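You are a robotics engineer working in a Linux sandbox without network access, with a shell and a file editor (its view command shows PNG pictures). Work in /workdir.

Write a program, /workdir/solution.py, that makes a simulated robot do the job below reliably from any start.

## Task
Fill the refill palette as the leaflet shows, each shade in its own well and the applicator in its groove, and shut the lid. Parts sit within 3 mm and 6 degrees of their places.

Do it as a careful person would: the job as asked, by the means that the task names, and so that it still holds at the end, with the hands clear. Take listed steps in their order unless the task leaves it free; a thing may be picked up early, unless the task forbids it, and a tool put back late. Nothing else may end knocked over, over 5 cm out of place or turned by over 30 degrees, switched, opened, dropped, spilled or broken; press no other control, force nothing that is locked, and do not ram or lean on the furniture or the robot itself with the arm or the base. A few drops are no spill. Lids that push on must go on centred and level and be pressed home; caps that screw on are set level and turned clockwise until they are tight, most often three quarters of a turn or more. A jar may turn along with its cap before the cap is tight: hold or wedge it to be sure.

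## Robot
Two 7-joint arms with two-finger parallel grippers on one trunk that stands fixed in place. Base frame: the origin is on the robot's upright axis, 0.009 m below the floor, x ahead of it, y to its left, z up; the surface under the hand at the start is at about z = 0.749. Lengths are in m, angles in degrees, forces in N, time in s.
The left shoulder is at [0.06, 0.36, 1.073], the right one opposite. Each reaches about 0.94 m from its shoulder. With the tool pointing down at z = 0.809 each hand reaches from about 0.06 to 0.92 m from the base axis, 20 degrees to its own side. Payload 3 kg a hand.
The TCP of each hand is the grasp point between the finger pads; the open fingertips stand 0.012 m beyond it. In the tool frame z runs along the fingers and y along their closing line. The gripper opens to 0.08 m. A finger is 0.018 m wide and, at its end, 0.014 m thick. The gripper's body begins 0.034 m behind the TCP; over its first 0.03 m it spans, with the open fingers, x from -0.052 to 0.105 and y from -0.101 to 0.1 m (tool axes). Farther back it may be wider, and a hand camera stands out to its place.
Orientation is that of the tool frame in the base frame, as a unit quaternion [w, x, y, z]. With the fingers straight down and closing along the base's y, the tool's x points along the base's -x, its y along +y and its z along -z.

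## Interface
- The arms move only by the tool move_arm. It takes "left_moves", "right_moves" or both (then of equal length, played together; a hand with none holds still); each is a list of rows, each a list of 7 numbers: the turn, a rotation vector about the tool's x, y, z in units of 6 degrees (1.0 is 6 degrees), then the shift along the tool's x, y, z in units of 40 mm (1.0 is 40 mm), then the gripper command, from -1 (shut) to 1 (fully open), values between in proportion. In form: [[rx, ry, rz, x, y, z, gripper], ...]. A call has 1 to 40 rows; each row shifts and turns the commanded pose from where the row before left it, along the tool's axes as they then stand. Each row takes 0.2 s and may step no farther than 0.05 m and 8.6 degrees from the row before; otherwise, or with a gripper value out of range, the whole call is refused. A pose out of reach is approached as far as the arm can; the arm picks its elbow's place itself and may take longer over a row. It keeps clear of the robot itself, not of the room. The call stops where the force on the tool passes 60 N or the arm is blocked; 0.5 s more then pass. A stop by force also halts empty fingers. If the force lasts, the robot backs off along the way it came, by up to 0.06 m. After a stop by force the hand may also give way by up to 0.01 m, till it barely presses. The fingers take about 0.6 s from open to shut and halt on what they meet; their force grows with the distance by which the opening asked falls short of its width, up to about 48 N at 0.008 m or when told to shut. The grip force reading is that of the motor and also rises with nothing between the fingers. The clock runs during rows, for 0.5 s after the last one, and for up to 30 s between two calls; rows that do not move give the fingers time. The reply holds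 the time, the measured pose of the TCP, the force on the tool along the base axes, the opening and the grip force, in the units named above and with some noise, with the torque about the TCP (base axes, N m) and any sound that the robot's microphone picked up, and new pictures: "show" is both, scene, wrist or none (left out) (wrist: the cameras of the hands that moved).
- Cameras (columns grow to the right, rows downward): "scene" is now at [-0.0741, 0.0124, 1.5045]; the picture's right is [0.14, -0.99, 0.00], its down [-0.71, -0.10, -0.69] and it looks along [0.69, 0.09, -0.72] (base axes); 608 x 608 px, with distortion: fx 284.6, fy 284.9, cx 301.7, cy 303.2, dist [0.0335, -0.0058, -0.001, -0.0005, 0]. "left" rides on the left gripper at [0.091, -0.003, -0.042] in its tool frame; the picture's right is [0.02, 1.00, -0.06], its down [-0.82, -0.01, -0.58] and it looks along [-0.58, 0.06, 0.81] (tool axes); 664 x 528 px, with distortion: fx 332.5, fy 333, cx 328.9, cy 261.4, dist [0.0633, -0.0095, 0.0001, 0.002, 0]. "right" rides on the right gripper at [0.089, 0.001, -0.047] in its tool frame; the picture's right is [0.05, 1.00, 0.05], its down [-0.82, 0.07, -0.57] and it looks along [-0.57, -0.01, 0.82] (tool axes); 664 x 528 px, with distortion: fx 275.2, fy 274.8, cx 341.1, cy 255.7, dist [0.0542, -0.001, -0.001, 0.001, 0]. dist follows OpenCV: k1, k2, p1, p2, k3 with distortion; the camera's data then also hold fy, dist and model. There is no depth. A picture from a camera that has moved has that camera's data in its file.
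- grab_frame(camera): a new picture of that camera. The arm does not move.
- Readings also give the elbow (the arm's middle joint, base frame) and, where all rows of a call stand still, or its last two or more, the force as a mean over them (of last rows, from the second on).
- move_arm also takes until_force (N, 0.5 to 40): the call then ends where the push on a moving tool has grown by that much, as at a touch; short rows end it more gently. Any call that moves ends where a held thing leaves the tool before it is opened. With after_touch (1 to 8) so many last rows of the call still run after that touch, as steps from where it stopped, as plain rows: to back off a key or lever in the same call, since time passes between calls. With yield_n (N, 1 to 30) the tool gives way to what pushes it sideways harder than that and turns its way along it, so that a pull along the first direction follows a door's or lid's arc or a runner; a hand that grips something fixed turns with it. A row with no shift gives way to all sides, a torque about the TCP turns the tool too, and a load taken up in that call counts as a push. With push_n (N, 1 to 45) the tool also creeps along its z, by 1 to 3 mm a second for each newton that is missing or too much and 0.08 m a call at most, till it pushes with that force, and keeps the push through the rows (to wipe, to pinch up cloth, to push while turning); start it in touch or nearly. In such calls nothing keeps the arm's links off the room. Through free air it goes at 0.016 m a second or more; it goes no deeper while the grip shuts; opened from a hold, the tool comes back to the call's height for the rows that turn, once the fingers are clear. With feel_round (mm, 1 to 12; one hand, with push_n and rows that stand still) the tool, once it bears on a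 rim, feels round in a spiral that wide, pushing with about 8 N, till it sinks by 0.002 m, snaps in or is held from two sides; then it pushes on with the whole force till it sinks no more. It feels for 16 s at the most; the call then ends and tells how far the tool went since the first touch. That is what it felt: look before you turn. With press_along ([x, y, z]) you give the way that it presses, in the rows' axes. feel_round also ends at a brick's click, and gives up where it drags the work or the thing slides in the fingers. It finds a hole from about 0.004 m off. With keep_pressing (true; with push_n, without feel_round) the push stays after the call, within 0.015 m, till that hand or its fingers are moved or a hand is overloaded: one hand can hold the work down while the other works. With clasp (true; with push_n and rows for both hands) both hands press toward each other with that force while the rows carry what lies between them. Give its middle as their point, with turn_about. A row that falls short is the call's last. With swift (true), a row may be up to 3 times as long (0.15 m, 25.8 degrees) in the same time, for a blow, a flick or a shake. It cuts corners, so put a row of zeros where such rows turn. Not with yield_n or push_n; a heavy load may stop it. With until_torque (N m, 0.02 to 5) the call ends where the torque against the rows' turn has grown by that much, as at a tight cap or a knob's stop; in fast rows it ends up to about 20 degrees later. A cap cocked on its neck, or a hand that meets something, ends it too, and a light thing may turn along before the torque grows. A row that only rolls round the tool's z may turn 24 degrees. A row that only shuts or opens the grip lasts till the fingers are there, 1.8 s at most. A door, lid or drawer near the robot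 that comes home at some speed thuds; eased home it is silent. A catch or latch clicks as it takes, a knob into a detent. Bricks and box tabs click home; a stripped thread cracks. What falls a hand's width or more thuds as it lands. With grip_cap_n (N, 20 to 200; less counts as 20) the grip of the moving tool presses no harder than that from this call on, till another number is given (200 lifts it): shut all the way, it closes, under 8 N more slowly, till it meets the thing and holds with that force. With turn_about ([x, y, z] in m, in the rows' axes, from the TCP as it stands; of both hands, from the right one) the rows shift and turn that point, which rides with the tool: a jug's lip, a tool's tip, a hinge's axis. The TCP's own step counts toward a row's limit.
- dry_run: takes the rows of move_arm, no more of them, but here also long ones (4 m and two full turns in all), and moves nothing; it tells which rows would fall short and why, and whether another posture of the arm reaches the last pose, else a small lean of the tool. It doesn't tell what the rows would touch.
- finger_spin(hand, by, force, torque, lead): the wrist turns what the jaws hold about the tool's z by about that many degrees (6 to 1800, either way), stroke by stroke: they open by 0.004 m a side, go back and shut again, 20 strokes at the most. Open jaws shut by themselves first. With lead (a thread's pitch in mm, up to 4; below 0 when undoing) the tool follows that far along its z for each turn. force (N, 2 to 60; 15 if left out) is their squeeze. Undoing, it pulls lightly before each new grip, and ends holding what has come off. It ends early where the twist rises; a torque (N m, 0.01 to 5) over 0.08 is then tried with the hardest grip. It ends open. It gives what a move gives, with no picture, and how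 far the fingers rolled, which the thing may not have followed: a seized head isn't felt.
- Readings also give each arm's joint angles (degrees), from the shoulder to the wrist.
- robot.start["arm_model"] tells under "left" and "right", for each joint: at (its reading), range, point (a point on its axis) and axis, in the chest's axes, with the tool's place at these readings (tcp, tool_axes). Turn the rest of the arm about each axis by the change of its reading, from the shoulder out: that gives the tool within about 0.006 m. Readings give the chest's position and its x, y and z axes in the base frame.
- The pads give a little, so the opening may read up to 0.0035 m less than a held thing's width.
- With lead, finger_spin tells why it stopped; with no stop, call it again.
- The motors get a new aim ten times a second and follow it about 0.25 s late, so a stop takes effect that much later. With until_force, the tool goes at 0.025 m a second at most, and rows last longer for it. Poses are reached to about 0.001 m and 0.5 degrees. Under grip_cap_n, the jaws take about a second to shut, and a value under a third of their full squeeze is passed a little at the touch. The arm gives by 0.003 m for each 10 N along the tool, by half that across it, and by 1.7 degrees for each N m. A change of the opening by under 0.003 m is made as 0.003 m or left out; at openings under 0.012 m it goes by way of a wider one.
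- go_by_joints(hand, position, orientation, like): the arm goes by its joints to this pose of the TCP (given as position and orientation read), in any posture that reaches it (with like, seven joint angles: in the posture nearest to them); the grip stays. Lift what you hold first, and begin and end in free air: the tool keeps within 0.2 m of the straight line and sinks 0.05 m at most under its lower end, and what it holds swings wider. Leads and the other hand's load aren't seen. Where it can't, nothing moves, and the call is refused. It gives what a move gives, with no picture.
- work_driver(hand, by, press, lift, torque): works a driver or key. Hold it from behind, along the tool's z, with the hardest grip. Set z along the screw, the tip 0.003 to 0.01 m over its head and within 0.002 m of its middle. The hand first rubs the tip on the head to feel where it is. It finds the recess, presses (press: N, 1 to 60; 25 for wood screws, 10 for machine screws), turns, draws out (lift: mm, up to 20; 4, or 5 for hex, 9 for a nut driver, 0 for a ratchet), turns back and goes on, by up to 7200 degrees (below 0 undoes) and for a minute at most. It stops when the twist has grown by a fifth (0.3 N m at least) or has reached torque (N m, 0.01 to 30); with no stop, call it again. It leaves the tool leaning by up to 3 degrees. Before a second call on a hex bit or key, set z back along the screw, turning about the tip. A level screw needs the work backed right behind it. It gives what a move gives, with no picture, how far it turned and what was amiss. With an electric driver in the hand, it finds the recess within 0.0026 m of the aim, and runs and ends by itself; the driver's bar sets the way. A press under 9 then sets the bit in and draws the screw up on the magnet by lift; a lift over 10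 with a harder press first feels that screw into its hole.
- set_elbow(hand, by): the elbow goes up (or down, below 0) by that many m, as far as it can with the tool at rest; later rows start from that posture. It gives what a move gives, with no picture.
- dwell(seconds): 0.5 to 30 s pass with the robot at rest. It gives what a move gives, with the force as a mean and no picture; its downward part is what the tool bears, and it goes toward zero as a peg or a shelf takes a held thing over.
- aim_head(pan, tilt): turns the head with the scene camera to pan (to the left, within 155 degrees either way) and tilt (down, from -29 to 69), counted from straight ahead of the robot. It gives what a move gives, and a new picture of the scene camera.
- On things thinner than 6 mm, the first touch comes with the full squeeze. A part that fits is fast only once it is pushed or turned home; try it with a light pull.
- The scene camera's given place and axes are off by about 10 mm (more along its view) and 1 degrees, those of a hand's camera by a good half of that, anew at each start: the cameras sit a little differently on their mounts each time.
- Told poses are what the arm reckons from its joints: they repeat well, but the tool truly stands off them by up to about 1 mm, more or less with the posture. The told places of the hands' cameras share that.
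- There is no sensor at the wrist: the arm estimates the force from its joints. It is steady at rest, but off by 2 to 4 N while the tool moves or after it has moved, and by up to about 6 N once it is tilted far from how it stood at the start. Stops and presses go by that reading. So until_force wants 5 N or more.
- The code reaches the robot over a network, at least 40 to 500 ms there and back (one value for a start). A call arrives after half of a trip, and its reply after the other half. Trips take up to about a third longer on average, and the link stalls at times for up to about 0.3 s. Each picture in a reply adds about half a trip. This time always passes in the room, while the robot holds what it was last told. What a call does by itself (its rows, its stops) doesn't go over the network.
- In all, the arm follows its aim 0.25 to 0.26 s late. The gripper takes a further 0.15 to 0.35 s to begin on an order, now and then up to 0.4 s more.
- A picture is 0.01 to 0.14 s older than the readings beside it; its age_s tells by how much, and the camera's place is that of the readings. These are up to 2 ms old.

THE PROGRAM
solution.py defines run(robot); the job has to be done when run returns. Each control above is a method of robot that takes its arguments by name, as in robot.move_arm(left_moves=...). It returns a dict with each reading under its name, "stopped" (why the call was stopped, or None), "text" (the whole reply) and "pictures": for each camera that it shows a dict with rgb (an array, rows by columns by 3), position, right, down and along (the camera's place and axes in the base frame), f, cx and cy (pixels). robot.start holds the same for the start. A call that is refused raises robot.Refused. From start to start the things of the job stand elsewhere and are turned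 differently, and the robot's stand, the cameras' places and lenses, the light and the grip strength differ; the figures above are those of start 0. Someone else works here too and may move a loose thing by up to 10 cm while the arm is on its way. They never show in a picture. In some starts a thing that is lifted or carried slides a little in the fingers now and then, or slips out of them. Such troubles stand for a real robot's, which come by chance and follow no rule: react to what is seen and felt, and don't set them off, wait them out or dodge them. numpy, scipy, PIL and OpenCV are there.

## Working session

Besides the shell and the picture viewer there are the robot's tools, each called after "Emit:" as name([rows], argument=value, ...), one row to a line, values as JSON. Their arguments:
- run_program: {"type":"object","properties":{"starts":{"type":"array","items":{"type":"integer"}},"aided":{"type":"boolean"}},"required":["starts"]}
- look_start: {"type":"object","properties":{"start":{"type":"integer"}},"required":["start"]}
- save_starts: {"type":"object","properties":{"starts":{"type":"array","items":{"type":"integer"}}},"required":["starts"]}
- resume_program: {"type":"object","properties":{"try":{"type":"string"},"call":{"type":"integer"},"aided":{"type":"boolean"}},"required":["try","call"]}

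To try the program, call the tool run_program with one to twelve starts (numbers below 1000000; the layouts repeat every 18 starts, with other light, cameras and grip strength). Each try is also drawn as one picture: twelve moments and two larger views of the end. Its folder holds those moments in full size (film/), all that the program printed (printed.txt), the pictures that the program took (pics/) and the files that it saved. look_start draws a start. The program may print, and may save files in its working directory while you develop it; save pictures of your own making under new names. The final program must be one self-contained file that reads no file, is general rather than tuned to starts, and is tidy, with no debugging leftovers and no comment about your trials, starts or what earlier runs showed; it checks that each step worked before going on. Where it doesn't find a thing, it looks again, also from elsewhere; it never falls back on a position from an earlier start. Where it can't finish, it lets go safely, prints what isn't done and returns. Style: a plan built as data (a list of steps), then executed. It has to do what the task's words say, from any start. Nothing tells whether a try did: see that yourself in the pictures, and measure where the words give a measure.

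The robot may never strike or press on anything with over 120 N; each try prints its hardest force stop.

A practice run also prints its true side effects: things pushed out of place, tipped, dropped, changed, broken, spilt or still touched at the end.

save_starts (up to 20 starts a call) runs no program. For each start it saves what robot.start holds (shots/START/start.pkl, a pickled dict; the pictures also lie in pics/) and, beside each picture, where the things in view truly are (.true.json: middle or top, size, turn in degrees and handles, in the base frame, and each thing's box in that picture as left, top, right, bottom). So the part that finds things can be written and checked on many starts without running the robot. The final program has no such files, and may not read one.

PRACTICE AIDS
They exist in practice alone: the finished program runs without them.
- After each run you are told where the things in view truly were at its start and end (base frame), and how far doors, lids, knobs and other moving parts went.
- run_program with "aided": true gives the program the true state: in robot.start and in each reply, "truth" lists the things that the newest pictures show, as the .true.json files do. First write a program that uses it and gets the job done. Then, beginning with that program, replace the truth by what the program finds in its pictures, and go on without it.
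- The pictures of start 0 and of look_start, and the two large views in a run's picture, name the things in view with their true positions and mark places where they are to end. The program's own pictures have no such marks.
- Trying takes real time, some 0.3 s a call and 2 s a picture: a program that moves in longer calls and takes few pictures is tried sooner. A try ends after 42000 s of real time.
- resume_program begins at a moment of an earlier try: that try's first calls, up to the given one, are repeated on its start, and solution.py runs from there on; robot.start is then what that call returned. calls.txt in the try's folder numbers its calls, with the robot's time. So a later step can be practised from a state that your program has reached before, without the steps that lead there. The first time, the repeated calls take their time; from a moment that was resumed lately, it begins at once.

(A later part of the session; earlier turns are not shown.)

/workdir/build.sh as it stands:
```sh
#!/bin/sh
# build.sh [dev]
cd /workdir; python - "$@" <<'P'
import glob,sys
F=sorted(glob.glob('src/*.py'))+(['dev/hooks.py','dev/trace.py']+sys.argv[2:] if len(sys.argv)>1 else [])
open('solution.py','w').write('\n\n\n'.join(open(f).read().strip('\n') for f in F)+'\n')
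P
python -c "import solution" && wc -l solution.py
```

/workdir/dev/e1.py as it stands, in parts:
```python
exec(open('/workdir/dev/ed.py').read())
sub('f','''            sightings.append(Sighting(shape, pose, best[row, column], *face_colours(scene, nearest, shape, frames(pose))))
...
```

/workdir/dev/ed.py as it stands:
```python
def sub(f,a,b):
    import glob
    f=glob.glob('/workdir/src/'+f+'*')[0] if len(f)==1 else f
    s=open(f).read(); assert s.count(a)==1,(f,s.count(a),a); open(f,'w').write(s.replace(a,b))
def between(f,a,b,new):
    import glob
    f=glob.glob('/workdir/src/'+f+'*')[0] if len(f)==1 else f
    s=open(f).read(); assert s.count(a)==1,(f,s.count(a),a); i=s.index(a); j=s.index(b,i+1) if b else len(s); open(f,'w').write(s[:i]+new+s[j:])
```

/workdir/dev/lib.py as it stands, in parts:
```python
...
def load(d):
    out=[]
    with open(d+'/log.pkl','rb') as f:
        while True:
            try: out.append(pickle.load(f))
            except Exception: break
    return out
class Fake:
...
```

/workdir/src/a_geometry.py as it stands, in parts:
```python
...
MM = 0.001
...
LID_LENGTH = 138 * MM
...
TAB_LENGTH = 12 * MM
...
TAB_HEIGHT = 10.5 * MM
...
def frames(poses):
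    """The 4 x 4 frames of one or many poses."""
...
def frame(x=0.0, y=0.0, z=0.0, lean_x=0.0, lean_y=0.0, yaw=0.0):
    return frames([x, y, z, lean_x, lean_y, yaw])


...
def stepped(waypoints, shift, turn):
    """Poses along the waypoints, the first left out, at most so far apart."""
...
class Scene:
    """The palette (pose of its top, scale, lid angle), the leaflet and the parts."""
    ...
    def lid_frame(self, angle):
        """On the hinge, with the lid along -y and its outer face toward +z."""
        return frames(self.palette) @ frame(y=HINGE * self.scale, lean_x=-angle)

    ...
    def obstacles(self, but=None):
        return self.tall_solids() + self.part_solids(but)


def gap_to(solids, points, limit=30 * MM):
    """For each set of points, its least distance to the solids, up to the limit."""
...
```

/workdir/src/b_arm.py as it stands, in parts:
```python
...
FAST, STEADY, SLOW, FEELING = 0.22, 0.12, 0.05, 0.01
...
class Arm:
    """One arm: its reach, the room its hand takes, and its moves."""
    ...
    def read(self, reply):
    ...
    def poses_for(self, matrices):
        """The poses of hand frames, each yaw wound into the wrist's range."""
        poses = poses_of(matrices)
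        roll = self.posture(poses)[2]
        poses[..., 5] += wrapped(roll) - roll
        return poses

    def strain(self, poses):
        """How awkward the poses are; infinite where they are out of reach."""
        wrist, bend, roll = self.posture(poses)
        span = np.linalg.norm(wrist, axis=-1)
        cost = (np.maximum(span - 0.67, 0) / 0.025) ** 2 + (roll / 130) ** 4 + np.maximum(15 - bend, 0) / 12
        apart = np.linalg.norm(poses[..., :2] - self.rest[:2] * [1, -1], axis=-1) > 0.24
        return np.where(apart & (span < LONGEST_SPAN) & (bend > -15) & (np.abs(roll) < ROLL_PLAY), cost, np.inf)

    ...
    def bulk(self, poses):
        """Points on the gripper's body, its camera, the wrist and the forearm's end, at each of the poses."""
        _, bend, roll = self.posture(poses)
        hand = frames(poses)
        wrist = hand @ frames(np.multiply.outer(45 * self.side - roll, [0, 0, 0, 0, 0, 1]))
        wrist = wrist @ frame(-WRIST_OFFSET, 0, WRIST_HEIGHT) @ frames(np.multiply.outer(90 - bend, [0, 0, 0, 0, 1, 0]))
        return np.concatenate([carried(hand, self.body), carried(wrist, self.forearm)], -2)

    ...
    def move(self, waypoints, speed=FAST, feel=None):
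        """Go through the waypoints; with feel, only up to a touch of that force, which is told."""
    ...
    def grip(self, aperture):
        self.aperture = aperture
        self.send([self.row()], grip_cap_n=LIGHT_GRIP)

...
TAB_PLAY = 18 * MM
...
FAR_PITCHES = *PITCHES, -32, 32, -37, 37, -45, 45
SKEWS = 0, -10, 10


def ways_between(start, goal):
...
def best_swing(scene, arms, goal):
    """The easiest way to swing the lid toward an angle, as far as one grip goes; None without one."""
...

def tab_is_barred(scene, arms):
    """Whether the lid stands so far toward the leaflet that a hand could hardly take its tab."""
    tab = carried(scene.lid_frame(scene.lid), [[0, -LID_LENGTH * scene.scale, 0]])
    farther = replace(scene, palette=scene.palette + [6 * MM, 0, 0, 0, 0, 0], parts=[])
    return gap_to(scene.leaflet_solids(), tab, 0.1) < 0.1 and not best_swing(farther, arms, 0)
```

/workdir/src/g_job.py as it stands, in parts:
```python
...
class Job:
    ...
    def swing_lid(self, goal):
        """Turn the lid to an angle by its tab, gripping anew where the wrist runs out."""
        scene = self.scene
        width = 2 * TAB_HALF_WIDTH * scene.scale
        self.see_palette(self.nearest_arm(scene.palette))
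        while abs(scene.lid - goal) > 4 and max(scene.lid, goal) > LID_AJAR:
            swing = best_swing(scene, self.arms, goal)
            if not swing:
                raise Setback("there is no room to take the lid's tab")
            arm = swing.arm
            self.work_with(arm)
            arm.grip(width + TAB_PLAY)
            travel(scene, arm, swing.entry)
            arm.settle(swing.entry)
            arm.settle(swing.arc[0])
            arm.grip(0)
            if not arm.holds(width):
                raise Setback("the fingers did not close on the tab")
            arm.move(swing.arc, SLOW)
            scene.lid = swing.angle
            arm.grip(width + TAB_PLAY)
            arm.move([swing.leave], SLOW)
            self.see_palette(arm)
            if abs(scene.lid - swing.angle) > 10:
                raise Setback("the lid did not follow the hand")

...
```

```bash
cd /workdir && python - <<'EOF'
exec(open('dev/ed.py').read())
sub('b','''def tab_is_barred(''','''def hinge_lowered(scene, arm, pose):
    """A hand's pose turned about the tab that it holds, so that a palette tilted by the grip comes to stand flat."""
    tab = scene.lid_frame(scene.lid) @ frame(0, -(LID_LENGTH + TAB_LENGTH / 2) * scene.scale, TAB_HEIGHT * scene.scale)
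    turns = np.array([frame(lean_x=-turn * np.cos(np.radians(scene.lid))) for turn in LOWERING_TURNS])
    poses = arm.poses_for(tab @ turns @ np.linalg.inv(tab) @ frames(pose))
    free = np.isfinite(arm.strain(poses)) & (gap_to(scene.obstacles(), arm.bulk(poses)) > 3 * MM)
    return poses[free.argmax()] if free.any() else pose


def tab_is_barred(''')
sub('b','''SKEWS = 0, -10, 10
''','''SKEWS = 0, -10, 10
LOWERING_TURNS = 14, 11, 8, 5
''')
sub('g','''            scene.lid = swing.angle
            arm.grip(width + TAB_PLAY)''','''            scene.lid = swing.angle
            arm.move(stepped([arm.pose, hinge_lowered(scene, arm, swing.arc[-1])], 2 * MM, 2), SLOW)
            arm.grip(width + TAB_PLAY)''')
EOF
sed -n 40,60p dev/trace.py; ls -d runs/*/ | while read d; do ls $d | grep -q state && echo $d; done | tail -45 | xargs -n1 basename | tr '\n' ' '; grep -n "class Scene" -A16 src/a_geometry.py
```

```text
    sc=job.scene
    return dict(n=job.robot.n,step=str(step),job={k:v for k,v in vars(job).items() if isinstance(v,(bool,int))},
      scene=sc and {k:v for k,v in vars(sc).items() if k!='parts'},parts=sc and [{k:v for k,v in vars(p).items() if k!='shape'} for p in sc.parts],
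      arms=[{k:getattr(a,k) for k in('mount','white','aperture','camera','body')} for a in job.arms])
_attempt=attempt
def attempt(job,step):
    job.robot.tag=str(step); say('STEP',step,'cpu',int(_time.process_time()))
    if 'f' not in _S: _S['f']=open('state.pkl','wb')
    _pk.dump(dump_state(job,step),_S['f']); _S['f'].flush()
    r=_attempt(job,step)
    if not r: say('FAILED',step,flag=True)
    return r
_take=Job.take
def _t(s,p,pl):
    t=_take(s,p,pl); say('took',t.arm,t.cost,t.pick[3:],(t.arm.opening-t.width)*1e3); return t
Job.take=_t
_move=Arm.move
def _m(s,w,speed=FAST,feel=None):
    r=_move(s,w,speed,feel)
    if r: say('touch',_S['R'].tag,(s.pose-w[-1])[:3]*1e3,flag=_S['R'].tag[:2]=='se' and s.pose[2]-w[-1][2]>.0045)
    return r
019_start6 020_start21 020_start29 020_start30 020_start31 020_start32 020_start35 021_start26 021_start28 021_start30 021_start31 021_start33 021_start34 022_start19 022_start25 022_start27 022_start34 023_start20 023_start24 023_start34 025_start102 025_start106 025_start108 025_start109 029_start109 031_start110 031_start111 031_start112 031_start113 031_start114 031_start115 031_start116 031_start117 031_start120 031_start124 035_start154 039_start115 039_start120 039_start144 039_start154 039_start24 039_start34 045_start171 046_start171 047_start171 184:class Scene:
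185-    """The palette (pose of its top, scale, lid angle), the leaflet and the parts."""
186-    palette: np.ndarray
187-    scale: float
188-    height_felt: bool = False
189-    lid: float = None
190-    leaflet: np.ndarray = None
191-    leaflet_scale: float = 1.0
192-    parts: list = field(default_factory=list)
193-    free_spots: list = field(default_factory=list)
194-
195-    @property
196-    def table(self):
197-        return self.palette[2] - 2 * BASE_HALF[2] * self.scale
198-
199-    def half(self, part):
200-        return np.abs(part.lie[:3, :3] @ part.shape.half) * self.scale
```

```bash
cd /workdir && cat > dev/t60.py <<'EOF'
exec(open('/workdir/dev/lib.py').read())
import re
seen={}
for f in sorted(glob.glob('runs/*/state.pkl')):
    d=os.path.dirname(f); S=[]
    with open(f,'rb') as h:
        while True:
            try: S.append(pickle.load(h))
            except Exception: break
    S=[s for s in S if s['step'].startswith('swing lid 10') or s['step'].startswith('check')]
    if S: seen[int(re.findall(r'start(\d+)',d)[0])%18]=(d,S[0])
for lay,(d,s) in sorted(seen.items()):
    with open(d+'/log.pkl','rb') as h: st=pickle.load(h)[2]
    if 'left' not in st.get('pictures',{}): continue
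    arms=[Arm(Fake(st),n) for n in('left','right')]
    sc=Scene(**{k:v for k,v in s['scene'].items() if k in Scene.__dataclass_fields__})
    out=[]
    for a,g in (140,10),(140,70),(70,10),(50,137):
        sc.lid=a
        while abs(sc.lid-g)>4:
            sw=best_swing(sc,arms,g)
            if not sw: out.append('none'); break
            sc.lid=sw.angle
            p=hinge_lowered(sc,sw.arm,sw.arc[-1])
            t=np.degrees(Rotation.from_matrix((np.linalg.inv(frames(p))@frames(sw.arc[-1]))[:3,:3]).magnitude())
            out.append('%d:%.0f%s'%(sc.lid,t/max(abs(np.cos(np.radians(sc.lid))),1e-6),'!' if abs(p[5]-sw.arc[-1][5])>20 else ''))
        out.append('|')
    print(lay,*out)
EOF
python dev/t60.py
```

```text
0 57:14 10:14 | 70:14 | 10:14 | 133:14 |
1 100:14 45:14 10:14 | 101:14 70:14 | 10:14 | 101:14 137:14 |
2 84:14 10:14 | 85:14 70:14 | 10:14 | 117:14 137:14 |
3 116:8 76:14 21:14 10:14 | 116:8 77:14 70:14 | 13:14 | 97:14 125:14 137:14 |
4 96:14 29:14 10:14 | 97:14 70:14 | 10:14 | 109:14 137:14 |
5 120:8 84:14 33:14 10:14 | 120:8 85:14 70:14 | 17:14 10:14 | 97:14 121:14 137:14 |
6 100:14 41:14 10:14 | 101:14 70:14 | 10:14 | 101:14 137:14 |
7 76:14 10:14 | 77:14 70:14 | 10:14 | 117:14 137:14 |
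8 49:14 10:14 | 70:14 | 10:14 | 137:14 |
9 69:14 10:14 | 70:14 | 10:14 | 129:14 137:14 |
10 76:14 10:14 | 77:14 70:14 | 10:14 | 121:14 137:14 |
11 96:14 29:14 10:14 | 97:14 70:14 | 10:14 | 109:14 137:14 |
12 100:14 45:14 10:14 | 101:14 70:14 | 10:14 | 97:14 129:14 137:14 |
13 108:14 61:14 10:14 | 108:14 70:14 | 10:14 | 105:14 133:14 |
14 120:8 92:14 49:14 10:14 | 120:8 93:14 70:14 | 10:14 | 89:14 117:14 133:14 |
15 69:14 10:14 | 70:14 | 17:14 10:14 | 113:14 137:14 |
16 73:14 10:14 | 70:14 | 10:14 | 121:14 137:14 |
17 92:14 29:14 10:14 | 89:14 70:14 | 10:14 | 105:14 137:14 |
```

```bash
cd /workdir && ./build.sh && awk 'length>120' solution.py && cp solution.py data/solution_061.py && diff data/solution_050.py solution.py
```

```text
1985 solution.py
471a472
> LOWERING_TURNS = 14, 11, 8, 5
772a774,782
> def hinge_lowered(scene, arm, pose):
>     """A hand's pose turned about the tab that it holds, so that a palette tilted by the grip comes to stand flat."""
>     tab = scene.lid_frame(scene.lid) @ frame(0, -(LID_LENGTH + TAB_LENGTH / 2) * scene.scale, TAB_HEIGHT * scene.scale)
>     turns = np.array([frame(lean_x=-turn * np.cos(np.radians(scene.lid))) for turn in LOWERING_TURNS])
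>     poses = arm.poses_for(tab @ turns @ np.linalg.inv(tab) @ frames(pose))
>     free = np.isfinite(arm.strain(poses)) & (gap_to(scene.obstacles(), arm.bulk(poses)) > 3 * MM)
>     return poses[free.argmax()] if free.any() else pose
> 
> 
1838a1849
>             arm.move(stepped([arm.pose, hinge_lowered(scene, arm, swing.arc[-1])], 2 * MM, 2), SLOW)
```

Emit:
run_program(starts=[213,216,217,218,219,220,221,222,223])

```text
start 213: the program ran to its end; ended at 936 s after 546 calls; force stops 0; side effects: none; picture: runs/061_start213/film.png
truly, at the start (base frame, m): refill palette middle [0.634, 0.142, 0.742], turned 82.0 degrees; eyeshadow refill middle [0.656, -0.122, 0.748], turned -11.0 degrees; eyeshadow refill middle [0.713, 0.518, 0.742], turned -143.0 degrees; eyeshadow refill middle [0.724, -0.125, 0.748], turned -5.0 degrees; eyeshadow refill middle [0.778, 0.309, 0.748], turned -21.0 degrees; eyeshadow refill middle [0.797, 0.241, 0.742], turned 144.0 degrees; eyeshadow refill middle [0.664, 0.011, 0.742], turned -27.0 degrees; eyeshadow refill middle [0.597, 0.015, 0.742], turned -47.0 degrees; eyeshadow refill middle [0.859, 0.227, 0.742], turned 160.0 degrees; highlighter refill middle [0.737, -0.038, 0.748], turned 166.0 degrees; blush refill middle [0.656, 0.29, 0.748], turned 95.0 degrees; bronzer refill middle [0.908, 0.383, 0.742], turned 170.0 degrees; applicator middle [0.767, -0.151, 0.747], turned 25.0 degrees; refill palette lid middle [0.508, 0.16, 0.785], turned to 140.0 degrees (shut 0.0, open 140.0); shade board middle [0.662, -0.086, 0.739], turned -101.0 degrees; shade board middle [0.74, 0.354, 0.739], turned -88.0 degrees
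truly, at the end (base frame, m): refill palette middle [0.64, 0.146, 0.742], turned 84.0 degrees; eyeshadow refill middle [0.593, 0.08, 0.748], turned -2.0 degrees; eyeshadow refill middle [0.597, 0.121, 0.748], turned -163.0 degrees; eyeshadow refill middle [0.601, 0.161, 0.748], turned 109.0 degrees; eyeshadow refill middle [0.605, 0.201, 0.748], turned -29.0 degrees; eyeshadow refill middle [0.633, 0.076, 0.748], turned 135.0 degrees; eyeshadow refill middle [0.637, 0.117, 0.748], turned -18.0 degrees; eyeshadow refill middle [0.641, 0.157, 0.748], turned -55.0 degrees; eyeshadow refill middle [0.646, 0.197, 0.748], turned 153.0 degrees; highlighter refill middle [0.675, 0.079, 0.748], turned 84.0 degrees; blush refill middle [0.68, 0.133, 0.748], turned 84.0 degrees; bronzer refill middle [0.686, 0.186, 0.748], turned 84.0 degrees; applicator middle [0.648, 0.226, 0.747], turned 84.0 degrees
truly, parts that move: refill palette lid turns from 0 (shut) to 140 (open) degrees: 140 at the start, -0 to 140 on the way, -0 at the end
The palette is filled and its lid is shut.

start 216: the program ran to its end; ended at 1674 s after 757 calls; force stops 0; side effects: none; picture: runs/061_start216/film.png
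truly, at the start (base frame, m): refill palette middle [0.674, 0.0, 0.755], turned 6.0 degrees; eyeshadow refill middle [0.588, -0.184, 0.762], turned 170.0 degrees; eyeshadow refill middle [0.561, 0.355, 0.755], turned 33.0 degrees; eyeshadow refill middle [0.516, -0.183, 0.755], turned -45.0 degrees; eyeshadow refill middle [0.71, 0.136, 0.762], turned 112.0 degrees; eyeshadow refill middle [0.739, -0.205, 0.762], turned 10.0 degrees; eyeshadow refill middle [0.621, 0.27, 0.762], turned -91.0 degrees; eyeshadow refill middle [0.68, 0.22, 0.762], turned 112.0 degrees; eyeshadow refill middle [0.651, -0.256, 0.762], turned 102.0 degrees; bronzer refill middle [0.801, 0.277, 0.755], turned 18.0 degrees; blush refill middle [0.666, -0.188, 0.762], turned -101.0 degrees; highlighter refill middle [0.586, 0.177, 0.762], turned -53.0 degrees; applicator middle [0.741, -0.291, 0.761], turned 72.0 degrees; shade board middle [0.646, -0.233, 0.752], turned -101.0 degrees; refill palette lid middle [0.659, 0.132, 0.8], turned to 140.0 degrees (shut 0.0, open 140.0); shade board middle [0.653, 0.214, 0.752], turned -109.0 degrees
truly, at the end (base frame, m): refill palette middle [0.678, 0.004, 0.755], turned 8.0 degrees; eyeshadow refill middle [0.6, 0.035, 0.761], turned 177.0 degrees; eyeshadow refill middle [0.642, 0.041, 0.761], turned 26.0 degrees; eyeshadow refill middle [0.684, 0.047, 0.761], turned -39.0 degrees; eyeshadow refill middle [0.726, 0.053, 0.761], turned 90.0 degrees; eyeshadow refill middle [0.606, -0.006, 0.761], turned 21.0 degrees; eyeshadow refill middle [0.648, 0.0, 0.761], turned -82.0 degrees; eyeshadow refill middle [0.69, 0.006, 0.761], turned 76.0 degrees; eyeshadow refill middle [0.732, 0.012, 0.761], turned 112.0 degrees; bronzer refill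 middle [0.619, -0.048, 0.761], turned 8.0 degrees; blush refill middle [0.675, -0.04, 0.761], turned -172.0 degrees; highlighter refill middle [0.731, -0.032, 0.761], turned 8.0 degrees; applicator middle [0.762, 0.015, 0.76], turned -172.0 degrees
truly, parts that move: refill palette lid turns from 0 (shut) to 140 (open) degrees: 140 at the start, -0 to 140 on the way, -0 at the end
seat eyeshadow 4: there is no room to take it
seat applicator: applicator does not lie flat in its seat
seat applicator: applicator does not lie flat in its seat
The palette is filled and its lid is shut.

start 217: the program ran to its end; ended at 1008 s after 526 calls; force stops 0; side effects: none; picture: runs/061_start217/film.png
truly, at the start (base frame, m): refill palette middle [0.629, 0.086, 0.747], turned -86.0 degrees; eyeshadow refill middle [0.711, 0.332, 0.754], turned -42.0 degrees; eyeshadow refill middle [0.656, -0.144, 0.754], turned 77.0 degrees; eyeshadow refill middle [0.726, -0.14, 0.754], turned 114.0 degrees; eyeshadow refill middle [0.587, 0.295, 0.754], turned -21.0 degrees; eyeshadow refill middle [0.641, 0.355, 0.754], turned -77.0 degrees; eyeshadow refill middle [0.541, -0.161, 0.754], turned -180.0 degrees; eyeshadow refill middle [0.6, 0.385, 0.754], turned 163.0 degrees; eyeshadow refill middle [0.585, -0.199, 0.747], turned 137.0 degrees; bronzer refill middle [0.789, 0.259, 0.754], turned -71.0 degrees; blush refill middle [0.623, 0.27, 0.754], turned -98.0 degrees; highlighter refill middle [0.671, -0.054, 0.754], turned 1.0 degrees; applicator middle [0.708, -0.193, 0.753], turned 26.0 degrees; shade board middle [0.626, -0.117, 0.744], turned -96.0 degrees; shade board middle [0.684, 0.308, 0.744], turned -111.0 degrees; refill palette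 lid middle [0.762, 0.094, 0.792], turned to 140.0 degrees (shut 0.0, open 140.0)
truly, at the end (base frame, m): refill palette middle [0.624, 0.086, 0.747], turned -87.0 degrees; eyeshadow refill middle [0.662, 0.161, 0.753], turned -40.0 degrees; eyeshadow refill middle [0.664, 0.118, 0.753], turned 65.0 degrees; eyeshadow refill middle [0.667, 0.076, 0.753], turned 118.0 degrees; eyeshadow refill middle [0.669, 0.033, 0.753], turned -21.0 degrees; eyeshadow refill middle [0.62, 0.159, 0.753], turned -74.0 degrees; eyeshadow refill middle [0.622, 0.116, 0.753], turned -177.0 degrees; eyeshadow refill middle [0.625, 0.073, 0.753], turned 151.0 degrees; eyeshadow refill middle [0.627, 0.031, 0.753], turned 139.0 degrees; bronzer refill middle [0.578, 0.149, 0.753], turned -87.0 degrees; blush refill middle [0.581, 0.092, 0.753], turned -87.0 degrees; highlighter refill middle [0.584, 0.036, 0.753], turned 93.0 degrees; applicator middle [0.628, 0.001, 0.752], turned 93.0 degrees
truly, parts that move: refill palette lid turns from 0 (shut) to 140 (open) degrees: 140 at the start, -0 to 140 on the way, -0 at the end
The palette is filled and its lid is shut.

start 218: the program ran to its end; ended at 1212 s after 620 calls; force stops 0; side effects: none; picture: runs/061_start218/film.png
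truly, at the start (base frame, m): refill palette middle [0.603, -0.145, 0.75], turned -99.0 degrees; eyeshadow refill middle [0.759, -0.009, 0.756], turned -73.0 degrees; eyeshadow refill middle [0.577, 0.131, 0.756], turned 97.0 degrees; eyeshadow refill middle [0.488, -0.303, 0.753], turned -11.0 degrees; eyeshadow refill middle [0.56, -0.323, 0.756], turned 66.0 degrees; eyeshadow refill middle [0.561, -0.374, 0.756], turned 122.0 degrees; eyeshadow refill middle [0.704, 0.111, 0.756], turned -123.0 degrees; eyeshadow refill middle [0.658, -0.013, 0.75], turned -56.0 degrees; eyeshadow refill middle [0.685, -0.303, 0.756], turned 55.0 degrees; bronzer refill middle [0.61, -0.318, 0.756], turned 35.0 degrees; blush refill middle [0.755, 0.077, 0.756], turned 14.0 degrees; highlighter refill middle [0.648, 0.073, 0.756], turned -171.0 degrees; applicator middle [0.734, -0.427, 0.754], turned 3.0 degrees; shade board middle [0.676, 0.072, 0.747], turned -112.0 degrees; shade board middle [0.597, -0.366, 0.747], turned -83.0 degrees; refill palette lid middle [0.728, -0.165, 0.792], turned to 140.0 degrees (shut 0.0, open 140.0)
truly, at the end (base frame, m): refill palette middle [0.601, -0.142, 0.75], turned -102.0 degrees; eyeshadow refill middle [0.654, -0.082, 0.756], turned -83.0 degrees; eyeshadow refill middle [0.646, -0.122, 0.756], turned 84.0 degrees; eyeshadow refill middle [0.638, -0.161, 0.756], turned -85.0 degrees; eyeshadow refill middle [0.629, -0.201, 0.756], turned 53.0 degrees; eyeshadow refill middle [0.615, -0.074, 0.756], turned 125.0 degrees; eyeshadow refill middle [0.607, -0.114, 0.756], turned -133.0 degrees; eyeshadow refill middle [0.599, -0.153, 0.756], turned -52.0 degrees; eyeshadow refill middle [0.591, -0.192, 0.756], turned 71.0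 degrees; bronzer refill middle [0.574, -0.072, 0.756], turned 78.0 degrees; blush refill middle [0.563, -0.125, 0.756], turned 78.0 degrees; highlighter refill middle [0.552, -0.178, 0.756], turned -102.0 degrees; applicator middle [0.585, -0.221, 0.755], turned -102.0 degrees; shade board middle [0.597, -0.366, 0.747], turned -83.0 degrees
truly, parts that move: refill palette lid turns from 0 (shut) to 140 (open) degrees: 140 at the start, -0 to 140 on the way, -0 at the end
seat eyeshadow 8: eyeshadow 8 does not lie flat in its seat
seat eyeshadow 8: eyeshadow 8 does not lie flat in its seat
seat oblong refill 1: oblong refill 1 does not lie flat in its seat
The palette is filled and its lid is shut.

start 219: the program ran to its end; ended at 1034 s after 612 calls; force stops 0; side effects: none; picture: runs/061_start219/film.png
truly, at the start (base frame, m): refill palette middle [0.679, 0.056, 0.754], turned -101.0 degrees; eyeshadow refill middle [0.531, -0.13, 0.754], turned 161.0 degrees; eyeshadow refill middle [0.601, -0.247, 0.761], turned 166.0 degrees; eyeshadow refill middle [0.772, 0.227, 0.761], turned 50.0 degrees; eyeshadow refill middle [0.848, 0.254, 0.761], turned 104.0 degrees; eyeshadow refill middle [0.683, 0.199, 0.754], turned 117.0 degrees; eyeshadow refill middle [0.786, -0.124, 0.754], turned 138.0 degrees; eyeshadow refill middle [0.57, -0.056, 0.754], turned -80.0 degrees; eyeshadow refill middle [0.662, 0.347, 0.761], turned -35.0 degrees; highlighter refill middle [0.707, -0.109, 0.754], turned -9.0 degrees; blush refill middle [0.739, 0.267, 0.761], turned 87.0 degrees; bronzer refill middle [0.604, 0.202, 0.754], turned -89.0 degrees; applicator middle [0.726, -0.215, 0.76], turned -117.0 degrees; shade board middle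 [0.674, -0.198, 0.752], turned -96.0 degrees; shade board middle [0.752, 0.277, 0.752], turned -107.0 degrees; refill palette lid middle [0.801, 0.033, 0.796], turned to 140.0 degrees (shut 0.0, open 140.0)
truly, at the end (base frame, m): refill palette middle [0.67, 0.056, 0.754], turned -99.0 degrees; eyeshadow refill middle [0.72, 0.117, 0.76], turned 168.0 degrees; eyeshadow refill middle [0.714, 0.078, 0.76], turned 137.0 degrees; eyeshadow refill middle [0.708, 0.038, 0.76], turned 40.0 degrees; eyeshadow refill middle [0.701, -0.001, 0.76], turned 117.0 degrees; eyeshadow refill middle [0.681, 0.123, 0.76], turned 122.0 degrees; eyeshadow refill middle [0.675, 0.084, 0.76], turned 144.0 degrees; eyeshadow refill middle [0.669, 0.045, 0.76], turned -89.0 degrees; eyeshadow refill middle [0.663, 0.006, 0.76], turned -43.0 degrees; highlighter refill middle [0.64, 0.123, 0.76], turned 81.0 degrees; blush refill middle [0.632, 0.071, 0.76], turned 81.0 degrees; bronzer refill middle [0.624, 0.018, 0.76], turned -99.0 degrees; applicator middle [0.659, -0.023, 0.759], turned -99.0 degrees
truly, parts that move: refill palette lid turns from 0 (shut) to 140 (open) degrees: 140 at the start, -0 to 140 on the way, -0 at the end
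seat eyeshadow 2: it is no longer where it was
seat applicator: applicator does not lie flat in its seat
The palette is filled and its lid is shut.

start 220: the program ran to its end; ended at 1568 s after 789 calls; force stops 0; side effects: none; picture: runs/061_start220/film.png
truly, at the start (base frame, m): refill palette middle [0.625, 0.044, 0.75], turned -74.0 degrees; eyeshadow refill middle [0.611, 0.314, 0.754], turned -93.0 degrees; eyeshadow refill middle [0.546, 0.324, 0.75], turned 15.0 degrees; eyeshadow refill middle [0.587, -0.191, 0.756], turned -42.0 degrees; eyeshadow refill middle [0.581, -0.119, 0.756], turned 167.0 degrees; eyeshadow refill middle [0.717, 0.204, 0.756], turned 52.0 degrees; eyeshadow refill middle [0.533, 0.148, 0.756], turned 107.0 degrees; eyeshadow refill middle [0.772, -0.182, 0.756], turned 145.0 degrees; eyeshadow refill middle [0.744, -0.217, 0.756], turned -102.0 degrees; bronzer refill middle [0.524, 0.232, 0.756], turned 91.0 degrees; blush refill middle [0.664, 0.208, 0.756], turned 13.0 degrees; highlighter refill middle [0.785, -0.109, 0.756], turned -84.0 degrees; applicator middle [0.625, -0.188, 0.756], turned -155.0 degrees; shade board middle [0.631, 0.239, 0.747], turned -74.0 degrees; shade board middle [0.698, -0.156, 0.747], turned -80.0 degrees; refill palette lid middle [0.748, 0.079, 0.793], turned to 140.0 degrees (shut 0.0, open 140.0)
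truly, at the end (base frame, m): refill palette middle [0.621, 0.038, 0.75], turned -70.0 degrees; eyeshadow refill middle [0.636, 0.118, 0.756], turned -109.0 degrees; eyeshadow refill middle [0.65, 0.08, 0.756], turned 6.0 degrees; eyeshadow refill middle [0.663, 0.041, 0.756], turned -34.0 degrees; eyeshadow refill middle [0.677, 0.002, 0.756], turned 172.0 degrees; eyeshadow refill middle [0.598, 0.105, 0.756], turned 28.0 degrees; eyeshadow refill middle [0.611, 0.066, 0.756], turned 111.0 degrees; eyeshadow refill middle [0.625, 0.027, 0.756], turned 158.0 degrees; eyeshadow refill middle [0.638, -0.012, 0.756], turned -102.0 degrees; bronzer refill middle [0.561, 0.085, 0.756], turned 110.0 degrees; blush refill middle [0.579, 0.033, 0.756], turned -70.0 degrees; highlighter refill middle [0.597, -0.018, 0.756], turned -70.0 degrees; applicator middle [0.647, -0.039, 0.755], turned 109.0 degrees
truly, parts that move: refill palette lid turns from 0 (shut) to 140 (open) degrees: 140 at the start, -0 to 140 on the way, -0 at the end
seat eyeshadow 2: eyeshadow 2 is no longer where it was
seat eyeshadow 1: eyeshadow 1 does not lie flat in its seat
seat eyeshadow 1: eyeshadow 1 does not lie flat in its seat
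seat eyeshadow 1: eyeshadow 1 is no longer where it was
seat eyeshadow 5: eyeshadow 5 does not lie flat in its seat
seat eyeshadow 6: eyeshadow 6 is no longer where it was
seat eyeshadow 6: eyeshadow 6 does not lie flat in its seat
set aside eyeshadow 1: eyeshadow 1 is no longer where it was
seat eyeshadow 1: eyeshadow 1 does not lie flat in its seat
seat oblong refill 2: oblong refill 2 does not lie flat in its seat
seat oblong refill 3: stopped in row 1 (right hand): the held thing left the tool
The palette is filled and its lid is shut.

start 221: the program ran to its end; ended at 985 s after 547 calls; force stops 0; side effects: none; picture: runs/061_start221/film.png
truly, at the start (base frame, m): refill palette middle [0.699, 0.092, 0.749], turned -90.0 degrees; eyeshadow refill middle [0.624, -0.13, 0.754], turned -179.0 degrees; eyeshadow refill middle [0.714, 0.344, 0.754], turned -95.0 degrees; eyeshadow refill middle [0.687, -0.034, 0.753], turned 117.0 degrees; eyeshadow refill middle [0.799, 0.286, 0.754], turned 58.0 degrees; eyeshadow refill middle [0.804, -0.075, 0.754], turned 84.0 degrees; eyeshadow refill middle [0.638, 0.407, 0.754], turned 164.0 degrees; eyeshadow refill middle [0.767, 0.227, 0.749], turned 139.0 degrees; eyeshadow refill middle [0.834, -0.182, 0.754], turned -109.0 degrees; bronzer refill middle [0.697, 0.383, 0.754], turned 80.0 degrees; blush refill middle [0.634, 0.23, 0.749], turned -68.0 degrees; highlighter refill middle [0.656, -0.065, 0.754], turned -104.0 degrees; applicator middle [0.784, -0.171, 0.754], turned -42.0 degrees; shade board middle [0.723, 0.331, 0.745], turned -103.0 degrees; shade board middle [0.737, -0.115, 0.745], turned -94.0 degrees; refill palette lid middle [0.835, 0.091, 0.795], turned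 to 140.0 degrees (shut 0.0, open 140.0)
truly, at the end (base frame, m): refill palette middle [0.694, 0.091, 0.749], turned -89.0 degrees; eyeshadow refill middle [0.737, 0.167, 0.755], turned -176.0 degrees; eyeshadow refill middle [0.737, 0.123, 0.755], turned -77.0 degrees; eyeshadow refill middle [0.738, 0.08, 0.755], turned 83.0 degrees; eyeshadow refill middle [0.738, 0.036, 0.755], turned 59.0 degrees; eyeshadow refill middle [0.694, 0.167, 0.755], turned 85.0 degrees; eyeshadow refill middle [0.694, 0.123, 0.755], turned 163.0 degrees; eyeshadow refill middle [0.695, 0.079, 0.755], turned 139.0 degrees; eyeshadow refill middle [0.695, 0.035, 0.755], turned -110.0 degrees; bronzer refill middle [0.65, 0.159, 0.755], turned 91.0 degrees; blush refill middle [0.65, 0.101, 0.755], turned -89.0 degrees; highlighter refill middle [0.651, 0.043, 0.755], turned -89.0 degrees; applicator middle [0.694, 0.005, 0.754], turned -90.0 degrees
truly, parts that move: refill palette lid turns from 0 (shut) to 140 (open) degrees: 140 at the start, -0 to 140 on the way, -0 at the end
The palette is filled and its lid is shut.

start 222: the program ran to its end; ended at 926 s after 578 calls; force stops 0; side effects: none; picture: runs/061_start222/film.png
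truly, at the start (base frame, m): refill palette middle [0.646, 0.025, 0.741], turned -92.0 degrees; eyeshadow refill middle [0.601, 0.274, 0.746], turned -102.0 degrees; eyeshadow refill middle [0.728, 0.206, 0.746], turned -42.0 degrees; eyeshadow refill middle [0.604, -0.195, 0.746], turned 95.0 degrees; eyeshadow refill middle [0.679, -0.194, 0.746], turned 152.0 degrees; eyeshadow refill middle [0.634, -0.129, 0.746], turned -177.0 degrees; eyeshadow refill middle [0.633, -0.233, 0.746], turned 134.0 degrees; eyeshadow refill middle [0.777, 0.222, 0.746], turned 10.0 degrees; eyeshadow refill middle [0.701, 0.328, 0.741], turned 94.0 degrees; bronzer refill middle [0.68, 0.185, 0.746], turned -60.0 degrees; blush refill middle [0.716, -0.129, 0.746], turned 132.0 degrees; highlighter refill middle [0.763, 0.281, 0.746], turned -117.0 degrees; applicator middle [0.744, -0.282, 0.746], turned 149.0 degrees; shade board middle [0.692, 0.234, 0.738], turned -88.0 degrees; shade board middle [0.695, -0.197, 0.738], turned -103.0 degrees; refill palette lid middle [0.77, 0.021, 0.782], turned to 140.0 degrees (shut 0.0, open 140.0)
truly, at the end (base frame, m): refill palette middle [0.645, 0.023, 0.741], turned -92.0 degrees; eyeshadow refill middle [0.688, 0.09, 0.746], turned -104.0 degrees; eyeshadow refill middle [0.686, 0.05, 0.746], turned -45.0 degrees; eyeshadow refill middle [0.684, 0.01, 0.746], turned 124.0 degrees; eyeshadow refill middle [0.683, -0.029, 0.746], turned 151.0 degrees; eyeshadow refill middle [0.648, 0.091, 0.746], turned 179.0 degrees; eyeshadow refill middle [0.647, 0.052, 0.746], turned 132.0 degrees; eyeshadow refill middle [0.645, 0.012, 0.746], turned 8.0 degrees; eyeshadow refill middle [0.644, -0.027, 0.746], turned 91.0 degrees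; bronzer refill middle [0.608, 0.086, 0.746], turned -92.0 degrees; blush refill middle [0.606, 0.034, 0.746], turned 88.0 degrees; highlighter refill middle [0.604, -0.019, 0.746], turned -93.0 degrees; applicator middle [0.643, -0.056, 0.746], turned 88.0 degrees
truly, parts that move: refill palette lid turns from 0 (shut) to 140 (open) degrees: 140 at the start, -0 to 140 on the way, -0 at the end
The palette is filled and its lid is shut.

start 223: the program ran to its end; ended at 1017 s after 511 calls; force stops 0; side effects: none; picture: runs/061_start223/film.png
truly, at the start (base frame, m): refill palette middle [0.621, 0.04, 0.745], turned -75.0 degrees; eyeshadow refill middle [0.777, -0.243, 0.745], turned 166.0 degrees; eyeshadow refill middle [0.637, 0.205, 0.751], turned 27.0 degrees; eyeshadow refill middle [0.592, -0.158, 0.751], turned -52.0 degrees; eyeshadow refill middle [0.532, -0.177, 0.745], turned 74.0 degrees; eyeshadow refill middle [0.519, 0.213, 0.751], turned -92.0 degrees; eyeshadow refill middle [0.782, 0.294, 0.745], turned 92.0 degrees; eyeshadow refill middle [0.655, -0.089, 0.751], turned 139.0 degrees; eyeshadow refill middle [0.519, 0.273, 0.751], turned -104.0 degrees; highlighter refill middle [0.727, -0.131, 0.751], turned -163.0 degrees; blush refill middle [0.547, 0.198, 0.751], turned 166.0 degrees; bronzer refill middle [0.685, 0.3, 0.751], turned 89.0 degrees; applicator middle [0.758, -0.161, 0.75], turned -30.0 degrees; shade board middle [0.621, 0.237, 0.742], turned -91.0 degrees; refill palette lid middle [0.744, 0.072, 0.788], turned to 140.0 degrees (shut 0.0, open 140.0); shade board middle [0.694, -0.142, 0.742], turned -77.0 degrees
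truly, at the end (base frame, m): refill palette middle [0.617, 0.038, 0.745], turned -75.0 degrees; eyeshadow refill middle [0.638, 0.116, 0.751], turned 169.0 degrees; eyeshadow refill middle [0.648, 0.076, 0.751], turned 44.0 degrees; eyeshadow refill middle [0.659, 0.038, 0.751], turned -52.0 degrees; eyeshadow refill middle [0.67, -0.002, 0.751], turned 75.0 degrees; eyeshadow refill middle [0.598, 0.105, 0.751], turned -93.0 degrees; eyeshadow refill middle [0.609, 0.066, 0.751], turned 93.0 degrees; eyeshadow refill middle [0.62, 0.026, 0.751], turned 139.0 degrees; eyeshadow refill middle [0.63, -0.013, 0.751], turned -104.0 degrees; highlighter refill middle [0.561, 0.088, 0.751], turned 105.0 degrees; blush refill middle [0.576, 0.036, 0.751], turned 105.0 degrees; bronzer refill middle [0.589, -0.017, 0.751], turned 105.0 degrees; applicator middle [0.639, -0.04, 0.75], turned -75.0 degrees
truly, parts that move: refill palette lid turns from 0 (shut) to 140 (open) degrees: 140 at the start, -0 to 140 on the way, -0 at the end
The palette is filled and its lid is shut.
```

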